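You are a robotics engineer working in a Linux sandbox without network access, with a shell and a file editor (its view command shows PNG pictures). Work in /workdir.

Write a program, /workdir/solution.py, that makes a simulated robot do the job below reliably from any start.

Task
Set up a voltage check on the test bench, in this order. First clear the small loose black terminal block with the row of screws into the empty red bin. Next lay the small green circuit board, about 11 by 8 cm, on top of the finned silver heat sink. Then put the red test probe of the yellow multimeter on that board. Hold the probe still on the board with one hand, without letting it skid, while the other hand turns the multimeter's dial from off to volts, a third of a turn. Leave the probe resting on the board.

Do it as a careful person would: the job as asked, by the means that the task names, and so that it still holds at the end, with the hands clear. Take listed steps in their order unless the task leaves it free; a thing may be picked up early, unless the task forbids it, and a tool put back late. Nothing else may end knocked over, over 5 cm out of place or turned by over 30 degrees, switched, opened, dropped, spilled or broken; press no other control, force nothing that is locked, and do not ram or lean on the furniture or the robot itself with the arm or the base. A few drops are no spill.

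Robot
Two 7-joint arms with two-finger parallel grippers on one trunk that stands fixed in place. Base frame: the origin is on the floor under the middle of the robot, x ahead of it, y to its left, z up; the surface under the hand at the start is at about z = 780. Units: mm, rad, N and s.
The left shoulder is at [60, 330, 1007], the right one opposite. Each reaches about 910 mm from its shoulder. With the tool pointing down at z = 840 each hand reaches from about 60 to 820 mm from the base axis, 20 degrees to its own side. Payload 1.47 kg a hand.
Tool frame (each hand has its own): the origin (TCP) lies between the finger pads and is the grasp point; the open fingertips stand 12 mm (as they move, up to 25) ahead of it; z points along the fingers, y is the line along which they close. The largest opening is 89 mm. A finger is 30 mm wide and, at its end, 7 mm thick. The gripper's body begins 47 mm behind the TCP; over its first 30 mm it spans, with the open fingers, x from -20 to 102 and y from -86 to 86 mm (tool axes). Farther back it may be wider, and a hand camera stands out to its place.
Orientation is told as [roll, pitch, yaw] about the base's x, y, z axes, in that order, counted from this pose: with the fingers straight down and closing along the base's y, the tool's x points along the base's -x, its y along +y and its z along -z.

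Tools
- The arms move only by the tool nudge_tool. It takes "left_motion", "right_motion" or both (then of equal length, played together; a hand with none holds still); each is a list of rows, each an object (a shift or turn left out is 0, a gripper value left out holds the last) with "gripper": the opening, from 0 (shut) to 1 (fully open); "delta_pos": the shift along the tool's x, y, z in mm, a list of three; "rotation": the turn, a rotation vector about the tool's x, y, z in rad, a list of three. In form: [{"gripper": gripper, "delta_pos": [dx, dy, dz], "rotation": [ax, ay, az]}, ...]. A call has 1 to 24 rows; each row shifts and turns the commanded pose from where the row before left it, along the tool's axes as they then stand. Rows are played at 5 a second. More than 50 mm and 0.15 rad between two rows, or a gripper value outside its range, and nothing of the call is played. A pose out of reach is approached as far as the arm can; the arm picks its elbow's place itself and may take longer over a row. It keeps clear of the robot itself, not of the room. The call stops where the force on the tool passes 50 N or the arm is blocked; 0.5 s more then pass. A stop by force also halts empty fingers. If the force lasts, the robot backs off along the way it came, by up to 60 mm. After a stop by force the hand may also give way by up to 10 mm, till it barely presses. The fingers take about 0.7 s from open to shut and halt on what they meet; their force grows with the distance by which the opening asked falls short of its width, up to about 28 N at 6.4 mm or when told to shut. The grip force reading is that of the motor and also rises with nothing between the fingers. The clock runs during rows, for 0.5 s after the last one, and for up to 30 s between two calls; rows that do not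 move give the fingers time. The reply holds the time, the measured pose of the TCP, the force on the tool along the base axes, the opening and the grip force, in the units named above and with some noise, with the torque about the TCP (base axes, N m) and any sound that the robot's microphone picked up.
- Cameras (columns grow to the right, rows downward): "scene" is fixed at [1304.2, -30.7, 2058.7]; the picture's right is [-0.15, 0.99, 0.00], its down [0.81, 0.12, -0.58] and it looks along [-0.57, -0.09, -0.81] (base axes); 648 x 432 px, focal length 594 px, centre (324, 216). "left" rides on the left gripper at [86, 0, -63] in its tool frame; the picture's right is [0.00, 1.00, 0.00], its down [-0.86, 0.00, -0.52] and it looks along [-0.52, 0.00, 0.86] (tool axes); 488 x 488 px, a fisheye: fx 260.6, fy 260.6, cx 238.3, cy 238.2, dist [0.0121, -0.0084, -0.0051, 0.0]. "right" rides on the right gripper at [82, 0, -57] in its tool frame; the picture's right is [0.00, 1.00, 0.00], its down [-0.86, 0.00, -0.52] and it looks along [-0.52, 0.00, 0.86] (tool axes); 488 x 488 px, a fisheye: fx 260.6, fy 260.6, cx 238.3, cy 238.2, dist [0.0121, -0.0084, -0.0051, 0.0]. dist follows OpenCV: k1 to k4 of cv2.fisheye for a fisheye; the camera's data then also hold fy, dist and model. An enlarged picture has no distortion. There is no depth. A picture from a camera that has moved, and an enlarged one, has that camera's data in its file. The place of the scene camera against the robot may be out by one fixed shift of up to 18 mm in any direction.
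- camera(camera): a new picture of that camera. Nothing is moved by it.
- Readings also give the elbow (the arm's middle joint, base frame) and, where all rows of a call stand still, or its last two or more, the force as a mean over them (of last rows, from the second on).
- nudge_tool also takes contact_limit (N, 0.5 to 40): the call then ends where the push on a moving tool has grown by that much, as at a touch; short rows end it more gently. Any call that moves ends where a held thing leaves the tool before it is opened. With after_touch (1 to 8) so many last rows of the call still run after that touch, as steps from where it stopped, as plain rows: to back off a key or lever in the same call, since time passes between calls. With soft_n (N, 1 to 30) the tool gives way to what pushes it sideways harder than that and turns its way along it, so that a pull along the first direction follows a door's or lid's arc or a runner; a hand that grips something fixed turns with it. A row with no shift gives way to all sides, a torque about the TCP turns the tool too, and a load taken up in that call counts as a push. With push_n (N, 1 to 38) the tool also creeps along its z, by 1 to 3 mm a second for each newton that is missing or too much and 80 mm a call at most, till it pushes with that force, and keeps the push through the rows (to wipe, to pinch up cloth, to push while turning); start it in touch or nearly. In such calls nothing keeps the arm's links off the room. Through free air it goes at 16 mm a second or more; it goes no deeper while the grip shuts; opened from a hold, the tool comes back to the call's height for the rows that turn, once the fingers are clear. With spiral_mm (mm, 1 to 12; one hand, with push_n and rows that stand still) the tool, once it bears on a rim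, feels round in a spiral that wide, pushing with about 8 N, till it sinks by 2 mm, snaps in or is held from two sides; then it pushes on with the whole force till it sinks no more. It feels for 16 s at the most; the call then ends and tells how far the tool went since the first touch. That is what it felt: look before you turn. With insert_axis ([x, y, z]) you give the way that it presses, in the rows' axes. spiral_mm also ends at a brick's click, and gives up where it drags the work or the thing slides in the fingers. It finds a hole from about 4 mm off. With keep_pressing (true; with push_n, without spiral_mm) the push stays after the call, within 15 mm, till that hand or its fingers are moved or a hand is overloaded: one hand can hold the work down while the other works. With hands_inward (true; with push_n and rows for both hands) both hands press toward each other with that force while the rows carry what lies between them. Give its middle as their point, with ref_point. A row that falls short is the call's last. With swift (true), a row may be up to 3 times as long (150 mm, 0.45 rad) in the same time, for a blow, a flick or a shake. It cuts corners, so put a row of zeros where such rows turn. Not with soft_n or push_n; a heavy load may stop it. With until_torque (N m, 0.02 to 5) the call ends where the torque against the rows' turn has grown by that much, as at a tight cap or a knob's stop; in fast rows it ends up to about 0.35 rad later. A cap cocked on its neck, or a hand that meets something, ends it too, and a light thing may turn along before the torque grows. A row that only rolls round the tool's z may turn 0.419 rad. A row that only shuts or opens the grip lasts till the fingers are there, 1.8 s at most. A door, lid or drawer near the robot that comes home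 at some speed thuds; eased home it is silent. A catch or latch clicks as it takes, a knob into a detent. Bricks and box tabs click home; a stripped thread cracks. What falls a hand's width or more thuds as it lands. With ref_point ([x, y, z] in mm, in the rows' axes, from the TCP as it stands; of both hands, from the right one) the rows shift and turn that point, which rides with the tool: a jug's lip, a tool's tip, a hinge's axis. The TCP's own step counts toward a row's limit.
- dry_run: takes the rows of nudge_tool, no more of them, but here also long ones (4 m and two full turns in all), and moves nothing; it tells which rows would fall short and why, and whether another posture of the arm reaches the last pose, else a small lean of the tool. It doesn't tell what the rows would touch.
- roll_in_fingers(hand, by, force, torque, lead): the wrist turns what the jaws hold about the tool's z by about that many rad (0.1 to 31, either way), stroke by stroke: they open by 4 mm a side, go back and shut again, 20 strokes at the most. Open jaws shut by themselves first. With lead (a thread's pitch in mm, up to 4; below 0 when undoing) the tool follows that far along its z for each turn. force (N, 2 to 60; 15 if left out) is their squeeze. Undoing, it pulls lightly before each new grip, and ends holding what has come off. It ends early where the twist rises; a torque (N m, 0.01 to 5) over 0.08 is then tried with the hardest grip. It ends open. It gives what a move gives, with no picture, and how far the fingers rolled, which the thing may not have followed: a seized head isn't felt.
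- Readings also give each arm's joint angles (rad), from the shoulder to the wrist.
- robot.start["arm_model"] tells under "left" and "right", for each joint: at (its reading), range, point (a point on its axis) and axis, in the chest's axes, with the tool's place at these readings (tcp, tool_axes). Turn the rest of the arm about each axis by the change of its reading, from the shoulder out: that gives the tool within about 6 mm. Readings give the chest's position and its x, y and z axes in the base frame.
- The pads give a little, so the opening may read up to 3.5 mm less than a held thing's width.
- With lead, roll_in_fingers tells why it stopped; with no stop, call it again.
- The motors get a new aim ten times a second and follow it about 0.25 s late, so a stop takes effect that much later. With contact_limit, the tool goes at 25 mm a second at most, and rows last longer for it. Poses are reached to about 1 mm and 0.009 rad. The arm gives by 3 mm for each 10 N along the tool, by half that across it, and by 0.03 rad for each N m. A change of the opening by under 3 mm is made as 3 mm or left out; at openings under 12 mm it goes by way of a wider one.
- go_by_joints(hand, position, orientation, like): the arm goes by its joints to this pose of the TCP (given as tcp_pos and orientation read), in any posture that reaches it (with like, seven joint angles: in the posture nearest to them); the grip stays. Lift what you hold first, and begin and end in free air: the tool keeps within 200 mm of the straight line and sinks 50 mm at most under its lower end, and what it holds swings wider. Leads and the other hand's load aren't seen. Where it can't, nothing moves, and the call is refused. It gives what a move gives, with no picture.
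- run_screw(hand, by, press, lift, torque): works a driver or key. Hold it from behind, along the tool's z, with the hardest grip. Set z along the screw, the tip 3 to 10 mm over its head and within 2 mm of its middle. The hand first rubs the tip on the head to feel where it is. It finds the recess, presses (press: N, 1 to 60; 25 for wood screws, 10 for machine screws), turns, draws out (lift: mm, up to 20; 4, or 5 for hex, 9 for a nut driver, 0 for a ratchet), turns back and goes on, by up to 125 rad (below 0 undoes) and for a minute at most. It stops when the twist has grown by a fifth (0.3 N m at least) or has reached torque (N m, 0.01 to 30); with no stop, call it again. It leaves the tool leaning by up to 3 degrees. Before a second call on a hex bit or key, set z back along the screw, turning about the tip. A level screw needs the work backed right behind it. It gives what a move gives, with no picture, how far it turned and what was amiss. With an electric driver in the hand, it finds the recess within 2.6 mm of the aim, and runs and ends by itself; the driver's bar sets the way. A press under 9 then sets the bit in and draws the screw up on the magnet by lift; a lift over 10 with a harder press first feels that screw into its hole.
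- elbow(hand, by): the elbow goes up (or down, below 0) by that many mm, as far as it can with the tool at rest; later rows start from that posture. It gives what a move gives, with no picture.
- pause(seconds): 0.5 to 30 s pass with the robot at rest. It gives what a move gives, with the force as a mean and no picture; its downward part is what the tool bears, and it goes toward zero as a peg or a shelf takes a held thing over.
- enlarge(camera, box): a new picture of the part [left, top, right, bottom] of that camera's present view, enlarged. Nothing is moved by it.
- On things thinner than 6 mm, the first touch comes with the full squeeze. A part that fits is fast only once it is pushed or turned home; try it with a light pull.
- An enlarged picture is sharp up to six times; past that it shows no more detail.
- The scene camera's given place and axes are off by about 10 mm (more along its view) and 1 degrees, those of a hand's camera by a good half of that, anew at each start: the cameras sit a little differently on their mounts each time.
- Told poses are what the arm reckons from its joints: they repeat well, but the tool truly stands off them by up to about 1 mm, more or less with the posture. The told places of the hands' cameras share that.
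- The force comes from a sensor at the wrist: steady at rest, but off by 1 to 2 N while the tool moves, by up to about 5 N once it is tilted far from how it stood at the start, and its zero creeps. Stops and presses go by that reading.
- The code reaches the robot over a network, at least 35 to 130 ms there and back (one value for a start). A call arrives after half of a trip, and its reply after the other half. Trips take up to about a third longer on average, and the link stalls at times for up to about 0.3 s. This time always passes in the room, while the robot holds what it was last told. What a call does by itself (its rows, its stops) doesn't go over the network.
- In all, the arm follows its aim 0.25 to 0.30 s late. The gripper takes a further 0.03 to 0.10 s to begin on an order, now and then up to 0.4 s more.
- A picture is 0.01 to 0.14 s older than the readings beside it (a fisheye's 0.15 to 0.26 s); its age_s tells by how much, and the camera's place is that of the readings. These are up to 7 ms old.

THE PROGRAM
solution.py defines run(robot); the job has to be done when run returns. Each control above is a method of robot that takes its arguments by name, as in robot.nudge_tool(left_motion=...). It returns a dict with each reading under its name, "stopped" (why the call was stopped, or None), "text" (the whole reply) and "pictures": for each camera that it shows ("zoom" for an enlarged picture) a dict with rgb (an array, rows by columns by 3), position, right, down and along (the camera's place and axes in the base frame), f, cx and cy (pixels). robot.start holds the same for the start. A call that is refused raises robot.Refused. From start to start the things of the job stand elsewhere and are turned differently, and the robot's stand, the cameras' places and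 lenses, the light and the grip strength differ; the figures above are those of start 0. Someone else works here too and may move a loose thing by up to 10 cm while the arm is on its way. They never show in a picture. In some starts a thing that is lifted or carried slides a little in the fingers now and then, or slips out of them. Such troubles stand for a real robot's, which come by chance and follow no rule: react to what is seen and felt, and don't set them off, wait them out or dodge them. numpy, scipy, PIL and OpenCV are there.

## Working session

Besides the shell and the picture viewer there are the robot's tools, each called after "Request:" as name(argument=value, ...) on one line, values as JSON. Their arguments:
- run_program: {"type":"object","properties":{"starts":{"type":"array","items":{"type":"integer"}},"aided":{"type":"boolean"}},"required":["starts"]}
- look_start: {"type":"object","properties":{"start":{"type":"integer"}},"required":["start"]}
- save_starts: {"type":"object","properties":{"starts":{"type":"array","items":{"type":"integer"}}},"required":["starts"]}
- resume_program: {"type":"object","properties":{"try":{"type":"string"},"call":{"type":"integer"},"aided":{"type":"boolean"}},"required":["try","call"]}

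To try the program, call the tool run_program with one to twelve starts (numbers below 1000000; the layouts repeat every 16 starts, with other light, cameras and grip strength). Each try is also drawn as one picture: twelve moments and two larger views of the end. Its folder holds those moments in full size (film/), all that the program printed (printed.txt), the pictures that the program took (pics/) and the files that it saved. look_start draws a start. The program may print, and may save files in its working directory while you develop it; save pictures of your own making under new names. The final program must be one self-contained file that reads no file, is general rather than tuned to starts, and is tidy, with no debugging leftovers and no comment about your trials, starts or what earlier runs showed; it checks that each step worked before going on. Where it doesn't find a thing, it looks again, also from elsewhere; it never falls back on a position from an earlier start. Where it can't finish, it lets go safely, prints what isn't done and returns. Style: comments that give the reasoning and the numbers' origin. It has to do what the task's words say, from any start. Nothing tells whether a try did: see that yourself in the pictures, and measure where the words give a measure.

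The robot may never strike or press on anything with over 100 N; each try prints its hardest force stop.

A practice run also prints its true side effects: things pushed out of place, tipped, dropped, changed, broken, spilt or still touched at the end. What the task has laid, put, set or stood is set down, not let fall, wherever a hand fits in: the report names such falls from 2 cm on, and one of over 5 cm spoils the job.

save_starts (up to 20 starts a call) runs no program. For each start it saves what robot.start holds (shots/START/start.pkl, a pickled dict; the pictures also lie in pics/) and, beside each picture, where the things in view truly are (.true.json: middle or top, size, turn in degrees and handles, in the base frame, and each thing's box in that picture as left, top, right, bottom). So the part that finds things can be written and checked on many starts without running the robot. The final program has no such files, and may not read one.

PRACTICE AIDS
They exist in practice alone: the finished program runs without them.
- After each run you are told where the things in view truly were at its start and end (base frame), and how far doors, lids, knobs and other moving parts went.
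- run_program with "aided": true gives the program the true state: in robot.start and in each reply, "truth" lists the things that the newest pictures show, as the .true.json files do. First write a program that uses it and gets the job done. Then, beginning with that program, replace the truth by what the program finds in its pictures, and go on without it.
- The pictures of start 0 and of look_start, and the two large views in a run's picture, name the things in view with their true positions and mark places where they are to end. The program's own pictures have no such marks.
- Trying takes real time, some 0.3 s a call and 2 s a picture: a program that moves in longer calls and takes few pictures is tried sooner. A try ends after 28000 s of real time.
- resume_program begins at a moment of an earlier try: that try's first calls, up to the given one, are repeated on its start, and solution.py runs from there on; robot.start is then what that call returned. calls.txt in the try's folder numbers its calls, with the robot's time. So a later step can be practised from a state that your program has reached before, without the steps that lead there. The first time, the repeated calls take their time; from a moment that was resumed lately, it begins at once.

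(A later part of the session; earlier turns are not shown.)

```bash
cd /workdir && ls -la . src tmp data && cat src/a_head.py src/b_camera.py
```

```text
.:
total 48
drwxr-xr-x  9 agent agent 4096 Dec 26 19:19 .
drwxr-xr-x 22 root  root  4096 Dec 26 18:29 ..
drwxr-xr-x  2 agent agent 4096 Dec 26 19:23 data
drwxr-xr-x  2 agent agent 4096 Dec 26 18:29 pics
drwxr-xr-x 23 agent agent 4096 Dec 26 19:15 runs
drwxr-xr-x 18 agent agent 4096 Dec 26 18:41 shots
-rw-r--r--  1 agent agent 4131 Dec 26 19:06 solution.py
drwxr-xr-x  2 agent agent 4096 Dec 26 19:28 src
drwxr-xr-x  3 agent agent 4096 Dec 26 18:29 start0
drwxr-xr-x  2 agent agent 4096 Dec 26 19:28 tmp

data:
total 224300
drwxr-xr-x 2 agent agent     4096 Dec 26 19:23 .
drwxr-xr-x 9 agent agent     4096 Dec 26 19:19 ..
-rw-r--r-- 1 agent agent 14352777 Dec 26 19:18 16.pkl
-rw-r--r-- 1 agent agent 14350730 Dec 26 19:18 17.pkl
-rw-r--r-- 1 agent agent 14349746 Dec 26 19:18 18.pkl
-rw-r--r-- 1 agent agent 14353291 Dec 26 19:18 19.pkl
-rw-r--r-- 1 agent agent 14352773 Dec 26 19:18 20.pkl
-rw-r--r-- 1 agent agent 14352837 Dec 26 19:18 21.pkl
-rw-r--r-- 1 agent agent 14352920 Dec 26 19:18 22.pkl
-rw-r--r-- 1 agent agent 14352372 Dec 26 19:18 23.pkl
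-rw-r--r-- 1 agent agent 14353130 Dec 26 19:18 24.pkl
-rw-r--r-- 1 agent agent 14350980 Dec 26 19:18 25.pkl
-rw-r--r-- 1 agent agent 14351206 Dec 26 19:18 26.pkl
-rw-r--r-- 1 agent agent 14348000 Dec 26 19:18 27.pkl
-rw-r--r-- 1 agent agent 14352801 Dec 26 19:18 28.pkl
-rw-r--r-- 1 agent agent 14353315 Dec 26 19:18 29.pkl
-rw-r--r-- 1 agent agent 14348917 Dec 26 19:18 30.pkl
-rw-r--r-- 1 agent agent 14350127 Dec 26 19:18 31.pkl
-rw-r--r-- 1 agent agent     2789 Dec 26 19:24 mounts.pk
-rw-r--r-- 1 agent agent     2789 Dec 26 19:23 mounts_old.pk

src:
total 40
drwxr-xr-x 2 agent agent  4096 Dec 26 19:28 .
drwxr-xr-x 9 agent agent  4096 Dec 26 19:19 ..
-rw-r--r-- 1 agent agent   563 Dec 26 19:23 a_head.py
-rw-r--r-- 1 agent agent 10546 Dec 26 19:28 b_camera.py
-rw-r--r-- 1 agent agent  1743 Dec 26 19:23 c_gripper.py
-rw-r--r-- 1 agent agent  9364 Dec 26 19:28 d_things.py

tmp:
total 7836
drwxr-xr-x 2 agent agent    4096 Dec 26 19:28 .
drwxr-xr-x 9 agent agent    4096 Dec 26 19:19 ..
-rw-r--r-- 1 agent agent     499 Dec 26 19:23 cal.py
-rw-r--r-- 1 agent agent     535 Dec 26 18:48 cams.py
-rw-r--r-- 1 agent agent    4131 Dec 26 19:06 collect.py
-rw-r--r-- 1 agent agent     434 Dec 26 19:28 f1.py
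-rw-r--r-- 1 agent agent    1022 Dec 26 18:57 g.py
-rw-r--r-- 1 agent agent    1791 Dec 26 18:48 lib0.py
-rw-r--r-- 1 agent agent    1703 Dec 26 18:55 lib1.py
-rw-r--r-- 1 agent agent    1186 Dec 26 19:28 load.py
-rw-r--r-- 1 agent agent 1076601 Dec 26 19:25 m.png
-rw-r--r-- 1 agent agent     324 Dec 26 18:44 mont.py
-rw-r--r-- 1 agent agent 1710769 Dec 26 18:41 scene0.png
-rw-r--r-- 1 agent agent 1765864 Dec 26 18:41 scene1.png
-rw-r--r-- 1 agent agent 1713090 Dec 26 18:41 scene2.png
-rw-r--r-- 1 agent agent 1665926 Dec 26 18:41 scene3.png
-rw-r--r-- 1 agent agent    1568 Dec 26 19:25 st.py
-rw-r--r-- 1 agent agent     727 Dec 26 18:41 tr.py
-rw-r--r-- 1 agent agent     324 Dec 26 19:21 v1.py
-rw-r--r-- 1 agent agent     935 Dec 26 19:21 v2.py
-rw-r--r-- 1 agent agent    1663 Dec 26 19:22 v3.py
-rw-r--r-- 1 agent agent     615 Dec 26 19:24 v4.py
-rw-r--r-- 1 agent agent    1017 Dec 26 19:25 v5.py
-rw-r--r-- 1 agent agent    1388 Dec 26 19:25 v6.py
"""Voltage check on the test bench: block into the bin, board onto the heat sink,
red probe onto the board, and the dial to volts while the probe is held there.

Units are mm, N and degrees unless a name says otherwise; places are in the base frame.
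"""
from dataclasses import dataclass, replace
from functools import cached_property
from itertools import combinations, product

import cv2
import numpy as np
from scipy import ndimage, optimize
from scipy.spatial.transform import Rotation

BENCH = 780.0  # height of the bench top, from the robot's description


# ----------------------------------------------------------------------------- cameras

FISHEYE_EDGE = 1.05  # rad off its axis; the image circle ends just beyond


class Grid:
    """A level raster over the bench: rows run along x, columns along y."""

    def __init__(self, low, high, step):
        self.low, self.step = np.array(low, float), step
        axes = [np.arange(a, b, step) for a, b in zip(low, high)]
        self.xy = np.stack(np.meshgrid(*axes, indexing="ij"), -1).astype(np.float32)
        self.shape = self.xy.shape[:2]

    def at(self, z):
        return np.dstack([self.xy, np.full(self.shape, z, np.float32)])

    def cell(self, xy):
        return (np.asarray(xy)[..., :2] - self.low) / self.step

    def place(self, cell):
        return self.low + np.asarray(cell) * self.step


class View:
    """One picture of a hand camera. `mount` is that camera's correction, shared by
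    all its pictures: a shift (mm) and a rotation vector (rad) in the camera's axes."""

    def __init__(self, picture, mount, tcp, tool_axes, opening):
        self.rgb = np.ascontiguousarray(picture["rgb"])
        self.mount, self.tcp, self.tool_axes, self.opening = mount, tcp, tool_axes, opening
        self.told_place = np.array(picture["position"], float)
        told = np.column_stack([picture[k] for k in ("right", "down", "along")])
        self.told_axes = Rotation.from_matrix(told).as_matrix()
        self.focal = np.array([picture["f"], picture.get("fy", picture["f"])])
        self.centre = np.array([picture["cx"], picture["cy"]])
        self.dist = picture["dist"] if picture.get("model") == "fisheye" else None

    def pose(self, mount=None):
        mount = self.mount if mount is None else mount
        return (self.told_place + self.told_axes @ mount[:3],
                self.told_axes @ Rotation.from_rotvec(mount[3:]).as_matrix())

    def spread(self, angle):
        """How far from the picture's centre a ray at that angle lands, in focal lengths."""
        return np.tan(angle) if self.dist is None else angle * np.polyval([*self.dist[::-1], 1], angle ** 2)

    def project(self, points):
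        """Pixels (column, row) of base-frame points."""
        place, axes = self.pose()
        q = (points - place) @ axes
        radius = np.hypot(q[..., 0], q[..., 1]) + 1e-9
        angle = np.arctan2(radius, q[..., 2])
        spread = self.spread(np.minimum(angle, 1.4))
        return (self.centre + self.focal * q[..., :2] * (spread / radius)[..., None]).astype(np.float32)

    def sample(self, image, points):
        """Values of a per-pixel image at base-frame points; zero outside the picture."""
        pixels = self.project(points)
        flat = pixels if pixels.ndim == 3 else pixels.reshape(1, -1, 2)
        values = cv2.remap(image, flat, None, cv2.INTER_LINEAR)
        return values.reshape(points.shape[:-1] + image.shape[2:])

    def rays(self, stride):
        """Base-frame direction of every `stride`-th pixel, and its angle off the camera's axis."""
        rows, cols = self.rgb.shape[:2]
        pixels = np.dstack(np.meshgrid(np.arange(0, cols, stride), np.arange(0, rows, stride))) + (stride - 1) / 2
        flat = (pixels - self.centre) / self.focal
        spread = np.linalg.norm(flat, axis=-1) + 1e-9
        angles = np.linspace(0, 1.4, 141)
        angle = np.interp(spread, self.spread(angles), angles)
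        local = np.dstack([flat * (np.sin(angle) / spread)[..., None], np.cos(angle)])
        return local @ self.pose()[1].T, angle

    @cached_property
    def clear(self):
        """1 where the picture shows the room, 0 where the camera's own gripper is."""
        rays, angle = self.rays(2)
        inverse = 1 / (rays @ self.tool_axes + 1e-12)
        origin = (self.pose()[0] - self.tcp) @ self.tool_axes
        free = angle < FISHEYE_EDGE
        for low, high in gripper_boxes(self.opening, with_camera=False):
            a, b = (low - 1 - origin) * inverse, (high + 1 - origin) * inverse
            free &= np.maximum(np.minimum(a, b).max(-1), 0) > np.maximum(a, b).min(-1)
        return cv2.resize(free.astype(np.float32), self.rgb.shape[1::-1], interpolation=cv2.INTER_NEAREST)

    @cached_property
    def colours(self):
        """The colour classes as layers, and `clear` as the last one."""
        return np.dstack(colour_maps(self.rgb) + [self.clear]).astype(np.float32)


def fit_fingers(views):
    """Shifts the mount till the open fingers' known outline lies on their outline in the
    pictures. Returns the contrast found along it (about 0.5 when it fits)."""
    edges = [((-12, 44.4, 10.4), (10, 44.4, 10.4), (0, 0, 1)),  # from, to, outward; tool axes
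             ((-15.3, 44.4, -22), (-15.3, 44.4, 8), (-1, 0, 0)),
             ((15, 51.6, -4), (15, 51.6, 8), (0, 1, 0)),
             ((15, 52.9, -25), (15, 52.9, -9), (0, 1, 0)),
             ((15, 46.5, 10.2), (15, 50, 10.2), (0, 0, 1))]
    view, mirrors = views[0], np.array([[[1, 1, 1]], [[1, -1, 1]]])
    outline = (np.vstack([np.linspace(a, b, 8) for a, b, _ in edges]) * mirrors).reshape(-1, 3)
    outward = (np.repeat([n for _, _, n in edges], 8, axis=0) * mirrors).reshape(-1, 3)
    outline, outward = view.tcp + outline @ view.tool_axes.T, outward @ view.tool_axes.T
    # The black fingers stay put in every picture while the room behind them changes.
    light = np.mean([v.rgb.max(-1) for v in views], 0).astype(np.float32)
    light = np.minimum(light / np.median(light), 1)

    def contrast(shift, image, gap):
        view.mount[:3] = shift
        return float(np.mean(view.sample(image, outline + gap * outward) - view.sample(image, outline - gap * outward)))

    blurred = cv2.GaussianBlur(light, (0, 0), 3)
    steps = np.arange(-15, 16, 3.0)
    shift = max(product(steps, steps, steps), key=lambda s: contrast(s, blurred, 3))
    for image, gap in ((blurred, 2.5), (cv2.GaussianBlur(light, (0, 0), 1), 0.8)):
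        shift = climb(lambda s: contrast(s, image, gap), shift, [gap] * 3)
    return contrast(shift, light, 2.5)


def climb(score, start, steps):
    """The nearest maximum of `score`, sought with first steps of the given sizes."""
    simplex = np.vstack([np.zeros(len(steps)), np.eye(len(steps))])
    found = optimize.minimize(lambda u: -score(start + u * steps), simplex[0], method="Nelder-Mead",
                              options=dict(initial_simplex=simplex, xatol=0.03, fatol=1e-4))
    return start + found.x * steps


def match_on_bench(first, second, grid, reach):
    """Places where two views, both laid flat on the bench plane, show the same detail."""
    flats, masks = [], []
    for view in (first, second):
        grey = cv2.cvtColor(view.rgb, cv2.COLOR_RGB2GRAY).astype(np.float32)
        flat = view.sample(grey, grid.at(BENCH))
        # Band-pass: grain and glare differ between views, scratches and edges don't.
        flats.append(cv2.GaussianBlur(flat, (0, 0), 0.8) - cv2.GaussianBlur(flat, (0, 0), 4))
        seen = view.sample(view.clear, grid.at(BENCH)) > 0.99
        near = np.linalg.norm(grid.xy - view.pose()[0][:2], axis=-1) < 380
        masks.append(ndimage.binary_erosion(seen & near, iterations=14))
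    half = 9
    both = masks[0] & masks[1]
    rim = half + reach + 1
    both[:rim] = both[-rim:] = both[:, :rim] = both[:, -rim:] = False
    corners = cv2.goodFeaturesToTrack(np.arcsinh(flats[0] / 3), 400, 0.005, 9,
                                      mask=both.astype(np.uint8), blockSize=9)
    pairs = []
    for col, row in np.zeros((0, 2), int) if corners is None else corners[:, 0].astype(int):
        patch = flats[0][row - half:row + half + 1, col - half:col + half + 1]
        area = flats[1][row - rim + 1:row + rim, col - rim + 1:col + rim]
        score = cv2.matchTemplate(area, patch, cv2.TM_CCOEFF_NORMED)
        r, c = np.unravel_index(score.argmax(), score.shape)
        if score[r, c] > 0.72 and 0 < r < 2 * reach and 0 < c < 2 * reach:
            shift = [r - reach + peak_offset(score[r - 1:r + 2, c]),
                     c - reach + peak_offset(score[r, c - 1:c + 2])]
            pairs.append([grid.place([row, col]), grid.place(np.add([row, col], shift))])
    return np.array(pairs).reshape(-1, 2, 2)


def peak_offset(three):
    """Where the parabola through three samples peaks, counted from the middle one."""
    return 0.5 * (three[0] - three[2]) / min(three[0] - 2 * three[1] + three[2], -1e-9)


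def calibrate(views, grid):
    """Finds the shared mount correction of a hand's views; False if the fingers don't show.

    The mount is off by several mm, about as much as the jaws clear the board by. The
    fingers pin the camera near the TCP. Its turn, which counts farther off, follows
    from details on the bench: they must land at the same place from every view.
    """
    mount = views[0].mount
    mount[:] = 0
    if fit_fingers(views) < 0.2:
        return False

    def tcp_seen(guess):
        place, axes = views[0].pose(guess)
        return (views[0].tcp - place) @ axes

    anchor, sights = tcp_seen(mount), []
    for pair in combinations(views, 2):
        spots = match_on_bench(*pair, grid, 9)
        rays = [(np.c_[spots[:, k], np.full(len(spots), BENCH)] - view.pose()[0]) @ view.pose()[1]
                for k, view in enumerate(pair)]
        sights.append((pair, rays))

    def gaps(guess):
        """Per detail, the gap across and along the way that its height would shift it."""
        found = []
        for pair, rays in sights:
            hits, slopes = [], []
            for view, ray in zip(pair, rays):
                place, axes = view.pose(guess)
                ray = ray @ axes.T
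                slopes.append(ray[:, :2] / ray[:, 2:])
                hits.append(place[:2] + slopes[-1] * (BENCH - place[2]))
            way, gap = slopes[0] - slopes[1], hits[0] - hits[1]
            way /= np.linalg.norm(way, axis=1, keepdims=True)
            found += [way[:, 0] * gap[:, 1] - way[:, 1] * gap[:, 0], 0.3 * (way * gap).sum(1)]
        return np.concatenate(found)

    def misfit(guess, scale):
        # Stray matches count little; the fingers are good to 0.3 mm, the mount's turn to 0.008 rad.
        gap = gaps(guess) / scale
        return np.r_[0.5 * np.sign(gap) * np.sqrt(np.log1p(gap ** 2)),
                     (tcp_seen(guess) - anchor) / 0.3, guess[3:] / 0.008]

    for scale in (3, 1):
        mount[:] = optimize.least_squares(misfit, mount.copy(), x_scale=[1] * 3 + [0.01] * 3, args=(scale,)).x
    for view in views:
        view.__dict__.pop("clear", None)
    return True
```

```bash
cd /workdir && cat src/c_gripper.py src/d_things.py && cat tmp/load.py tmp/f1.py tmp/lib1.py
```

```text
# ----------------------------------------------------------------------------- the hand's shape

FULL_OPENING = 88.8


def tip_ahead(opening):
    """How far the fingertips stand ahead of the TCP; they swing on 12 to 25 mm arcs."""
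    return float(np.interp(opening, [0, 25, 44, 60, 75, FULL_OPENING], [24.2, 24.7, 23.6, 21.2, 17.1, 12.1]))


def gripper_boxes(opening, with_camera=True):
    """The hand as boxes (low corner, high corner) in tool axes, measured from its outline."""
    tip, gap = tip_ahead(opening), opening / 2
    knuckle = 0.36 * opening + 56
    right_side = [((-15, gap, tip - 8), (15, gap + 7, tip)),
                  ((-15, gap, tip - 42), (15, gap + 8, tip - 8)),
                  ((-9, gap, tip - 42), (9, gap + 14, tip - 8)),
                  ((-15, gap - 3, tip - 52), (15, gap + 22, tip - 42)),
                  ((-15, gap - 12, tip - 62), (15, (gap + 22 + knuckle) / 2, tip - 52)),
                  ((-10, gap - 20, -90), (10, knuckle, tip - 62))]
    boxes = right_side + [((a[0], -b[1], a[2]), (b[0], -a[1], b[2])) for a, b in right_side]
    boxes += [((-21, -53, -80), (21, 53, -47)), ((-36, -54, -250), (34, 54, -80))]
    if with_camera:
        boxes += [((72, -17, -100), (112, 17, -47)), ((30, -8, -135), (80, 8, -85)),
                  ((-62, -55, -125), (-30, 55, -76))]
    return [(np.array(low, float), np.array(high, float)) for low, high in boxes]


def box_surface(low, high, step):
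    """Points at most `step` apart all over a box's faces."""
    axes = [np.linspace(a, b, max(2, int(np.ceil((b - a) / step)) + 1)) for a, b in zip(low, high)]
    points = np.stack(np.meshgrid(*axes, indexing="ij"), -1).reshape(-1, 3)
    return points[((points == low) | (points == high)).any(1)]


# ----------------------------------------------------------------------------- finding things

GREEN, RED, YELLOW, BLUE, PALE, DARK = range(6)


def ramp(value, zero, one):
    return np.clip((value - zero) / (one - zero), 0, 1)


def colour_maps(rgb):
    """How much each pixel is of each colour class, 0 to 1. Hues are ratios and lightness is
    counted against the bench's own green, so exposure and colour cast hardly matter."""
    r, g, b = cv2.split(cv2.GaussianBlur(rgb.astype(np.float32), (0, 0), 0.8))
    top = np.maximum(np.maximum(r, g), b)
    over_red, over_blue = (g - r) / (top + 20), (g - b) / (top + 20)
    bench = (over_red > 0.2) & (over_blue > 0.1)
    light = top / (np.median(g[bench]) if bench.sum() > 500 else 120)
    green = ramp(over_red, 0.10, 0.26) * ramp(over_blue, 0.0, 0.08)
    return [green,
            ramp(over_red, -0.18, -0.42) * ramp(over_blue, 0.25, 0.15),
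            ramp(over_blue, 0.14, 0.30) * ramp(over_red, 0.12, -0.04) * ramp(over_red, -0.55, -0.40),
            ramp(over_blue, -0.10, -0.28),
            ramp(np.maximum(np.abs(over_red), np.abs(over_blue)), 0.24, 0.09) * ramp(light, 0.55, 0.95),
            ramp(light, 0.85, 0.5) * (1 - green)]


@dataclass(frozen=True)
class Cue:
    """Points of a thing (x along it, z up from its foot) that show a colour, and points
    next to them that don't. `slope` marks points of an outline whose side wall has that
    colour too: it is their outward direction, and they drop to the foot when it faces the camera."""
    colour: int
    inside: np.ndarray
    outside: np.ndarray
    weight: float = 1.0
    walls: np.ndarray = None


def rim(x, y, z, length, width, gap, count=6):
    """Points along a rectangle's sides, `gap` outside of them, with their outward directions."""
    along = np.linspace(-0.42, 0.42, count)
    across = np.linspace(-0.3, 0.3, max(1, round(count * width / length)) + 1)
    points = ([(t * length, side * (width / 2 + gap), 0, side) for side in (-1, 1) for t in along]
              + [(side * (length / 2 + gap), t * width, side, 0) for side in (-1, 1) for t in across])
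    points = np.array(points)
    return np.c_[points[:, :2] + (x, y), np.full(len(points), z)], points[:, 2:]


def patch(colour, x, y, z, length, width, gap, weight=1.0, count=6, solid=False):
    """A rectangle of one colour on a different ground; `solid` if its sides share the colour."""
    inside, outward = rim(x, y, z, length, width, -min(gap, 0.3 * width), count)
    return Cue(colour, inside, rim(x, y, z, length, width, gap, count)[0], weight, outward if solid else None)


def swapped(cue):
    """The same outline where the colour is that of the ground."""
    return replace(cue, inside=cue.outside, outside=cue.inside)


def block_cues(gap):
    plates = [patch(YELLOW, x, 0, 14, 15, 23, gap + 1, 0.5, 3) for x in (-21.5, 0, 21.5)]
    return plates + [patch(DARK, 0, 0, 21, 70, 30, min(gap, 2), 0.5, solid=True),
                     swapped(patch(GREEN, 0, 0, 21, 70, 30, gap, solid=True))]


def board_cues(gap):
    """The board is green on green, so it is known by its parts: cans, relays and a white box."""
    cans = [patch(PALE, x, y, 20, 8, 8, gap, 0.5, 2) for x, y in ((-38, 21.5), (-19, -21), (19.5, 21.5), (39.5, 21.5))]
    relays = [patch(PALE, x, y, 15, 16, 7.5, gap, 1, 3) for x, y in ((-19, 0.5), (-19, 21), (0.5, -20.5))]
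    return cans + relays + [patch(BLUE, 0, 21, 15, 15, 7, gap, 1.5, 3), patch(YELLOW, 38.5, 0.5, 15, 14, 7, gap, 1.5, 3),
                            patch(PALE, 37, -25, 20, 29, 17, gap, 1.5, 4)]


def sink_cues(gap):
    return [patch(PALE, 0, 0, 36, 110, 70, gap, 2, 8), swapped(patch(GREEN, 0, 0, 36, 110, 70, gap, 1, 8))]


def bin_cues(gap):
    return [patch(RED, 0, 0, 75, 240, 160, gap, 1, 12, solid=True)]


def probe_cues(gap):
    return [patch(RED, 0, 0, 7, 86, 13.5, gap, 1, 10)]


def meter_cues(gap):
    return [swapped(patch(YELLOW, 0, 0, 42, 159, 77, min(gap, 3), 3, 10)), patch(PALE, 52, 0, 42, 32, 63, gap),
            patch(DARK, DIAL_OFFSET, 0, 55, 36, 36, gap + 4, 0.5)]


@dataclass(frozen=True)
class Kind:
    """A kind of thing: its box, how it looks, and after how many degrees it looks the same."""
    name: str
    size: tuple
    cues: object
    period: int = 180


DIAL_OFFSET = -15.0  # the dial's axis along the meter, whose x points to its display
BLOCK = Kind("terminal block", (70, 30, 24), block_cues)
BIN = Kind("red bin", (240, 160, 75), bin_cues)
BOARD = Kind("circuit board", (110, 75, 20), board_cues, 360)
SINK = Kind("heat sink", (110, 70, 36), sink_cues)
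PROBE = Kind("red probe", (86, 13.5, 13.5), probe_cues)  # its handle; the metal tip adds 27 mm
METER = Kind("multimeter", (180, 94, 42), meter_cues, 360)


def direction(degrees):
    return np.array([np.cos(np.radians(degrees)), np.sin(np.radians(degrees)), 0])


def wrap(degrees, period=360):
    return (degrees + period / 2) % period - period / 2


@dataclass(frozen=True)
class Thing:
    """A thing lying level: the middle of its foot, the heading of its x, and how well it matched."""
    kind: Kind
    foot: np.ndarray
    heading: float
    match: float = 0.0

    @property
    def axes(self):
        return np.column_stack([direction(self.heading), direction(self.heading + 90), (0, 0, 1)])

    @property
    def top(self):
        return self.foot[2] + self.kind.size[2]

    def world(self, points):
        return self.foot + np.asarray(points, float) @ self.axes.T

    def local(self, points):
        return (points - self.foot) @ self.axes


class Template:
    """A kind's cues as one weighted list of points, for edges `gap` mm wide."""

    def __init__(self, kind, gap):
        cues = kind.cues(gap)
        total = sum(cue.weight for cue in cues)
        self.points = np.array([np.vstack([getattr(cue, side) for cue in cues]) for side in ("inside", "outside")])
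        self.colour = np.concatenate([np.full(len(cue.inside), cue.colour) for cue in cues])
        self.weight = np.concatenate([np.full(len(cue.inside), cue.weight / total / len(cue.inside)) for cue in cues])
        self.walls = np.vstack([np.zeros((len(cue.inside), 2)) if cue.walls is None else cue.walls for cue in cues])

    def match(self, thing, views):
        """1 for a perfect likeness, 0 for none. What no view shows counts as no likeness."""
        found, seen = 0, 0
        for view in views:
            eye = thing.local(view.pose()[0])
            points = self.points.copy()
            points[:, ((eye[:2] - points[0, :, :2]) * self.walls).sum(1) > 0, 2] = 0
            values = view.sample(view.colours, thing.world(points))
            shown = values[:, np.arange(len(self.colour)), self.colour]
            trust = values[..., -1].min(0) * (300 / np.linalg.norm(eye)) ** 3  # near views are sharper
            found, seen = found + trust * (shown[0] - shown[1]), seen + trust
        return float(self.weight @ (found / np.maximum(seen, 0.1)))


def refine(thing, views):
    """The best match near `thing`, first on wide edges and then on narrow ones."""
    def posed(guess):
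        return replace(thing, foot=np.array([guess[0], guess[1], thing.foot[2]]), heading=guess[2])

    guess = np.array([*thing.foot[:2], thing.heading])
    for gap in (4, 2, 1):
        template = Template(thing.kind, gap)
        guess = climb(lambda g: template.match(posed(g), views), guess, [gap, gap, 120 * gap / thing.kind.size[0]])
    return replace(posed(guess), match=Template(thing.kind, 3).match(posed(guess), views))


def search(kind, views, grid, level=BENCH, keep=3):
    """The best few places in `grid` for a thing of this kind that stands at height `level`."""
    template = Template(kind, 1.5 * grid.step)
    plane = grid.at(level + np.average(template.points[0, :, 2], weights=template.weight))
    found, seen = 0, 0
    for view in views:
        values = view.sample(view.colours, plane)
        trust = values[..., -1:] * (300 / np.linalg.norm(plane - view.pose()[0], axis=-1, keepdims=True)) ** 3
        found, seen = found + trust * values, seen + trust
    colours = cv2.GaussianBlur((found / np.maximum(seen, 0.1)).astype(np.float32), (0, 0), 0.7)
    half = int(np.linalg.norm(template.points[..., :2], axis=-1).max() / grid.step) + 2
    headings = np.arange(0, kind.period, min(10, np.degrees(2.5 / half)))
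    scores = np.zeros((len(headings), *grid.shape), np.float32)
    for score, heading in zip(scores, headings):
        cells = (Thing(kind, np.zeros(3), heading).world(template.points)[..., :2] / grid.step).round().astype(int) + half
        for colour in set(template.colour):
            kernel, own = np.zeros((2 * half + 1,) * 2, np.float32), template.colour == colour
            for side, sign in ((0, 1), (1, -1)):
                np.add.at(kernel, tuple(cells[side, own].T), sign * template.weight[own])
            score += cv2.filter2D(np.ascontiguousarray(colours[..., colour]), -1, kernel, borderType=cv2.BORDER_CONSTANT)
    best, things = scores.max(0), []
    for _ in range(keep):
        cell = np.unravel_index(best.argmax(), best.shape)
        things.append(refine(Thing(kind, np.array([*grid.place(cell), level]), headings[scores[:, cell[0], cell[1]].argmax()]), views))
        best[np.linalg.norm(grid.xy - grid.place(cell), axis=-1) < 0.4 * kind.size[0]] = -1
    return sorted(things, key=lambda thing: -thing.match)
import pickle,glob,sys,time,numpy as np,cv2,os
G={}
exec('\n'.join(open(f).read() for f in sorted(glob.glob('/workdir/src/*.py'))),G); globals().update({k:v for k,v in G.items() if not k.startswith('__')})
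def load(s,cal=True):
    D=pickle.load(open(f'/workdir/data/{s}.pkl','rb')); M={'left':np.zeros(6),'right':np.zeros(6)}
    if cal: M=pickle.load(open('/workdir/data/mounts.pk','rb'))[s]
    T={}
    for d in D:
        d['v']=View(d['pic'],M[d['hand']],d['tcp'],d['R'],d['opening'])
        for t in d['truth'] or []:
            n=t['name']
            if n=='test probe' and t['yaw']==-85: n='black probe'
            T[n]=t
    return D,M,T
def views(D,tag,hand=None): return [d['v'] for d in D if d['tag']==tag and hand in (None,d['hand'])]
KN={'terminal block':(BLOCK,0,0),'red reject bin':(BIN,90,0),'control board':(BOARD,0,0),'heat sink':(SINK,90,0),'test probe':(PROBE,0,-13),'multimeter':(METER,90,0)}
def truth(T,n):
    k,turn,off=KN[n]; t=T[n]; c=t.get('centre',t.get('top')); h=t['yaw']+turn
    return Thing(k,np.array([c[0],c[1],780.])+off*direction(h),h)
def err(a,t):
    d=t.local(a.foot); return np.array([d[0],d[1],wrap(a.heading-t.heading,t.kind.period)])
from load import *
grid=Grid((300,-820),(960,480),3)
for s in range(16,32):
    D,M,T=load(s); V=views(D,'survey'); o='';t0=time.time()
    for n in KN:
        t=truth(T,n); r=search(t.kind,V,grid); e=err(r[0],t)
        other=[x.match for x in r if np.linalg.norm(x.foot-t.foot)>25]
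        o+=f'{n.split()[-1][:5]} {r[0].match:.2f}/{max(other+[0]):.2f} {np.hypot(*e[:2]):.0f},{e[2]:.0f} | '
    print(s,o,f'{time.time()-t0:.0f}s')
import numpy as np, time, pickle
from scipy.spatial.transform import Rotation as Rot
R0=np.diag([-1.,1,-1])
def ori(o): return Rot.from_euler('xyz',o).as_matrix()@R0
def yawR(yaw,tilt=0): return Rot.from_euler('ZY',[yaw,-tilt],degrees=True).as_matrix()@R0
class H:
    def __init__(s,robot,name):
        s.r=robot; s.n=name; s.last=robot.start
        s.p=np.array(s.last[name+'_tcp_pos']); s.yaw=0.; s.tilt=0.
    def go(s,p,yaw,tilt=0,grip=None):
        p=np.array(p,float)
        n=max(1,int(np.ceil(max(np.linalg.norm(p-s.p)/45,np.hypot(yaw-s.yaw,tilt-s.tilt)/8))))
        rows=[];Rp=yawR(s.yaw,s.tilt)
        for i in range(1,n+1):
            R=yawR(s.yaw+(yaw-s.yaw)*i/n,s.tilt+(tilt-s.tilt)*i/n)
            row={'delta_pos':(Rp.T@(p-s.p)/n).tolist(),'rotation':Rot.from_matrix(Rp.T@R).as_rotvec().tolist()}
            if grip is not None: row['gripper']=grip
            rows.append(row);Rp=R
        rows+=[{'delta_pos':[0,0,0]}]*2
        for i in range(0,len(rows),24):
            s.last=s.r.nudge_tool(**{s.n+'_motion':rows[i:i+24]})
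            if s.last['stopped']: print('STOP',s.last['stopped'])
        s.p,s.yaw,s.tilt=p,yaw,tilt
        r=s.last;h=s.n
        print(h,p,yaw,tilt,'err',np.round(r[h+'_tcp_pos']-p,1),np.round(Rot.from_matrix(ori(r[h+'_orientation'])@yawR(yaw,tilt).T).as_rotvec(),3),r[h+'_joint angles'],r[h+'_elbow'])
    def shot(s,tag,box=None,cam=None):
        cam=cam or s.n
        r=s.r.enlarge(camera=cam,box=box) if box else s.r.camera(camera=cam)
        return dict(tag=tag,hand=s.n,pic=r['pictures']['zoom' if box else cam],tcp=np.array(s.last[s.n+'_tcp_pos']),R=ori(s.last[s.n+'_orientation']),opening=s.last[s.n+'_opening'],truth=r.get('truth'))
```

View /workdir/start0/pics/000_scene.png

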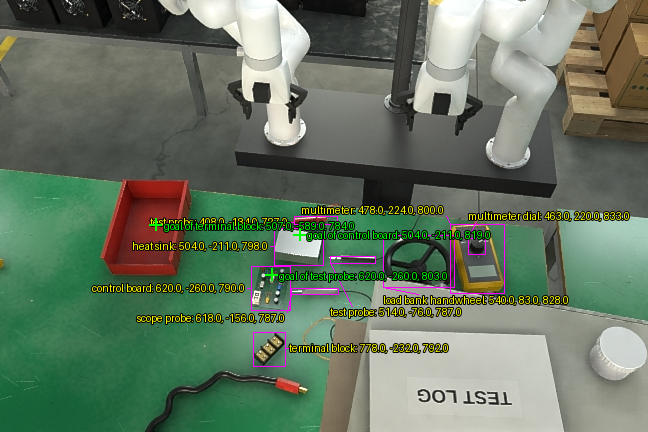

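```bash
cd /workdir && cat tmp/collect.py && cat tmp/mont.py tmp/tr.py && python3 tmp/tr.py 0 && cd tmp && python3 f1.py
```

```text
import numpy as np, time, pickle
from scipy.spatial.transform import Rotation as Rot
R0=np.diag([-1.,1,-1])
def ori(o): return Rot.from_euler('xyz',o).as_matrix()@R0
def yawR(yaw,tilt=0): return Rot.from_euler('ZY',[yaw,-tilt],degrees=True).as_matrix()@R0
class H:
    def __init__(s,robot,name):
        s.r=robot; s.n=name; s.last=robot.start
        s.p=np.array(s.last[name+'_tcp_pos']); s.yaw=0.; s.tilt=0.
    def go(s,p,yaw,tilt=0,grip=None):
        p=np.array(p,float)
        n=max(1,int(np.ceil(max(np.linalg.norm(p-s.p)/45,np.hypot(yaw-s.yaw,tilt-s.tilt)/8))))
        rows=[];Rp=yawR(s.yaw,s.tilt)
        for i in range(1,n+1):
            R=yawR(s.yaw+(yaw-s.yaw)*i/n,s.tilt+(tilt-s.tilt)*i/n)
            row={'delta_pos':(Rp.T@(p-s.p)/n).tolist(),'rotation':Rot.from_matrix(Rp.T@R).as_rotvec().tolist()}
            if grip is not None: row['gripper']=grip
            rows.append(row);Rp=R
        rows+=[{'delta_pos':[0,0,0]}]*2
        for i in range(0,len(rows),24):
            s.last=s.r.nudge_tool(**{s.n+'_motion':rows[i:i+24]})
            if s.last['stopped']: print('STOP',s.last['stopped'])
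        s.p,s.yaw,s.tilt=p,yaw,tilt
        r=s.last;h=s.n
        if np.linalg.norm(r[h+'_tcp_pos']-p)>3 or abs(r[h+'_joint angles'][6])>2.95: print(h,p,yaw,tilt,'err',np.round(r[h+'_tcp_pos']-p,1),np.round(Rot.from_matrix(ori(r[h+'_orientation'])@yawR(yaw,tilt).T).as_rotvec(),3),r[h+'_joint angles'],r[h+'_elbow'])
    def shot(s,tag,box=None,cam=None):
        cam=cam or s.n
        r=s.r.enlarge(camera=cam,box=box) if box else s.r.camera(camera=cam)
        return dict(tag=tag,hand=s.n,pic=r['pictures']['zoom' if box else cam],tcp=np.array(s.last[s.n+'_tcp_pos']),R=ori(s.last[s.n+'_orientation']),opening=s.last[s.n+'_opening'],truth=r.get('truth'))
SH={'left':np.array([60,330,1007.]),'right':np.array([60,-330,1007.])}
def stretch(h,p,R):
    d=p-247*R[:,2]-SH[h]; a=d@R[:,2]; return np.hypot(np.sqrt(d@d-a*a)-76,a)
def run(robot):
    R=H(robot,'right');L=H(robot,'left'); out=[]
    T=robot.start['truth']
    for h in ('left','right'):
        out.append(dict(tag='start',hand=h,pic=robot.start['pictures'][h],tcp=np.array(robot.start[h+'_tcp_pos']),R=ori(robot.start[h+'_orientation']),opening=88.7,truth=T))
    for A,p,y in ((L,[400,330,1060],60),(R,[400,-450,1060],-60)):
        r=robot.go_by_joints(hand=A.n,position=p,orientation=[0,0,np.radians(y)],like=[1.5,-.7,-.9,2.1,-.55,1.4,-1.7])
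        A.last=r;A.p=np.array(p,float);A.yaw=y
    for p,y,t in [([420,-480,1040],-35,-15),([430,-170,1040],0,-15),([560,-200,1020],-90,-15),([700,-340,1020],-180,-25)]:
        R.go(p,y,t); out.append(R.shot('survey')); T=T+out[-1]['truth']
    def get(n): return [t for t in T if t['name']==n and not(n=='test probe' and t['yaw']==-85)][-1]
    def hover(A,n,top,g=1,box=[90,60,386,356]):
        t=get(n); c=t.get('centre',t.get('top')); p=np.array([c[0],c[1],top+110.]); sg=1 if A.n=='left' else -1
        az=np.degrees(np.arctan2(*(p-SH[A.n])[1::-1]))
        yaw=t['yaw']+(90 if n in('heat sink','multimeter','red reject bin') else 0)
        far=stretch(A.n,p,R0)>625
        if far and abs((yaw-az+90)%180-90)>45: yaw+=90
        lo=90 if far else 25
        yaw=az+sg*((sg*(yaw-az)-lo)%180+lo)
        tilt=0
        while stretch(A.n,p,yawR(yaw,tilt))>625 and tilt>-40: tilt-=5
        q=np.array([c[0],c[1],top])-110*yawR(yaw,tilt)[:,2]
        A.go([A.p[0],A.p[1],max(A.p[2],960)],A.yaw,A.tilt); A.go([q[0],q[1],max(q[2],960)],yaw,tilt,grip=g); A.go(q,yaw,tilt)
        out.append(A.shot(n)); out.append(A.shot(n+' zoom',box))
    hover(R,'terminal block',804)
    hover(R,'control board',800)
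    hover(R,'heat sink',816)
    pr=get('test probe')['centre']
    if pr[0]<600: hover(R,'test probe',810,.35)
    R.go([R.p[0],R.p[1],1000],R.yaw,R.tilt); R.go([400,-450,1060],-60)
    for p,y,t in [([430,150,1040],10,-15),([520,40,1020],70,-15),([660,130,1020],165,-25),([520,280,1020],260,-15)]:
        L.go(p,y,t); out.append(L.shot('survey')); T=T+out[-1]['truth']
    hover(L,'multimeter',846)
    if pr[0]>=600: hover(L,'test probe',830,.35)
    pickle.dump(out,open('data.pkl','wb'))
import sys
from PIL import Image
out=sys.argv[1]; cols=int(sys.argv[2]); fs=sys.argv[3:]
ims=[Image.open(f).convert('RGB') for f in fs]
w=max(i.width for i in ims);h=max(i.height for i in ims)
W=Image.new('RGB',(w*cols,h*((len(ims)+cols-1)//cols)))
for k,i in enumerate(ims): W.paste(i,(w*(k%cols),h*(k//cols)))
W.save(out)
import json,pickle,sys
def things(s):
    out={}
    for c in ['scene','right','left']:
        for t in json.load(open(f'/workdir/shots/{s}/pics/000_{c}.true.json'))['things']:
            p=t.get('centre',t.get('top'))
            out[(t['name'],tuple(p))]=t
    return list(out.values())
if __name__=='__main__':
  for s in map(int,sys.argv[1:]):
    d=pickle.load(open(f'/workdir/shots/{s}/start.pkl','rb'))
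    print('---',s,d['left_tcp_pos'],d['right_tcp_pos'],d['chest position'],d['pictures']['scene']['position'])
    for t in sorted(things(s),key=lambda t:t['name']):
        print('  ',t['name'][:16],[int(v) for v in t.get('centre',t.get('top'))],[int(v) for v in t.get('size',[])],t.get('yaw',''),t.get('now',''))
--- 0 [384.7, 71.2, 1141.3] [362.8, -287.1, 1106.6] [0.1, -0.1, 1007.1] [1304.2  -30.7 2058.7]
   bench breaker le [650, 246, 877] []  60.0
   control board [620, -260, 790] [110, 75, 20] 0.0 
   heat sink [504, -211, 798] [70, 110, 36] -2.0 
   load bank handwh [540, 83, 828] []  0.0
   multimeter [478, 224, 800] [94, 180, 40] -78.0 
   multimeter dial [463, 220, 833] []  0.0
   red reject bin [507, -589, 784] [148, 228] 97.0 
   scope probe [618, -156, 787] [112, 13, 14] -82.0 
   terminal block [778, -232, 792] [70, 30, 24] 146.0 
   test probe [408, -184, 787] [112, 13, 14] 103.0 
   test probe [514, -76, 787] [112, 13, 14] -85.0 
16 block 0.26/0.16 3,-1 | bin 0.73/0.32 3,0 | board 0.62/0.19 2,0 | sink 0.79/0.16 2,0 | probe 0.86/0.37 1,-0 | multi 0.58/0.11 1,-0 |  6s
17 block 0.49/0.13 1,0 | bin 0.39/0.38 22,-0 | board 0.61/0.12 1,-0 | sink 0.76/0.25 1,0 | probe 0.93/0.62 1,1 | multi 0.57/0.19 0,-1 |  5s
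18 block 0.34/0.15 3,1 | bin 0.47/0.27 11,-0 | board 0.59/0.11 2,-0 | sink 0.86/0.27 1,1 | probe 0.92/0.00 1,1 | multi 0.59/0.20 2,0 |  5s
19 block 0.43/0.14 4,-0 | bin 0.63/0.15 1,-0 | board 0.64/0.06 1,-0 | sink 0.87/0.29 1,0 | probe 0.88/0.47 1,-0 | multi 0.65/0.18 0,1 |  5s
20 block 0.41/0.15 3,4 | bin 0.72/0.32 3,1 | board 0.51/0.07 3,0 | sink 0.85/0.16 2,0 | probe 0.79/0.50 2,-0 | multi 0.57/0.10 1,-0 |  5s
21 block 0.33/0.16 1,2 | bin 0.65/0.20 4,0 | board 0.61/0.08 0,-0 | sink 0.78/0.25 2,0 | probe 0.94/0.00 3,0 | multi 0.46/0.19 1,-180 |  5s
22 block 0.54/0.20 3,-0 | bin 0.78/0.32 0,-0 | board 0.53/0.10 1,-0 | sink 0.76/0.17 0,-0 | probe 0.94/0.54 0,-0 | multi 0.48/0.12 1,-0 |  5s
23 block 0.40/0.15 3,0 | bin 0.42/0.19 4,0 | board 0.56/0.06 0,-0 | sink 0.87/0.17 2,0 | probe 0.89/0.54 0,1 | multi 0.63/0.17 0,-1 |  5s
24 block 0.36/0.16 4,0 | bin 0.81/0.19 4,0 | board 0.66/0.11 0,0 | sink 0.81/0.37 1,0 | probe 0.58/0.37 2,-0 | multi 0.46/0.17 2,-179 |  5s
25 block 0.31/0.15 3,0 | bin 0.19/0.19 75,89 | board 0.66/0.11 1,-0 | sink 0.70/0.16 1,-0 | probe 0.89/0.00 1,-1 | multi 0.66/0.20 1,-0 |  5s
26 block 0.36/0.18 3,1 | bin 0.46/0.31 19,1 | board 0.67/0.19 1,-0 | sink 0.80/0.22 1,-0 | probe 0.93/0.00 2,-0 | multi 0.56/0.14 1,-0 |  5s
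27 block 0.48/0.17 1,4 | bin 0.76/0.17 2,0 | board 0.40/0.10 1,-1 | sink 0.63/0.26 0,-1 | probe 0.92/0.00 0,0 | multi 0.60/0.20 2,1 |  5s
28 block 0.47/0.15 5,2 | bin 0.31/0.31 34,3 | board 0.61/0.09 1,0 | sink 0.83/0.19 2,1 | probe 0.59/0.38 0,-1 | multi 0.59/0.14 0,0 |  5s
29 block 0.47/0.16 1,0 | bin 0.71/0.31 0,0 | board 0.60/0.07 1,-1 | sink 0.87/0.35 1,1 | probe 0.92/0.00 1,1 | multi 0.64/0.15 1,0 |  5s
30 block 0.44/0.19 1,-2 | bin 0.53/0.17 4,1 | board 0.69/0.11 1,0 | sink 0.72/0.18 1,0 | probe 0.94/0.53 0,-1 | multi 0.59/0.19 0,-0 |  5s
31 block 0.46/0.13 6,0 | bin 0.68/0.18 1,0 | board 0.58/0.14 2,-1 | sink 0.84/0.33 2,-0 | probe 0.77/0.00 2,0 | multi 0.51/0.17 1,0 |  6s
```

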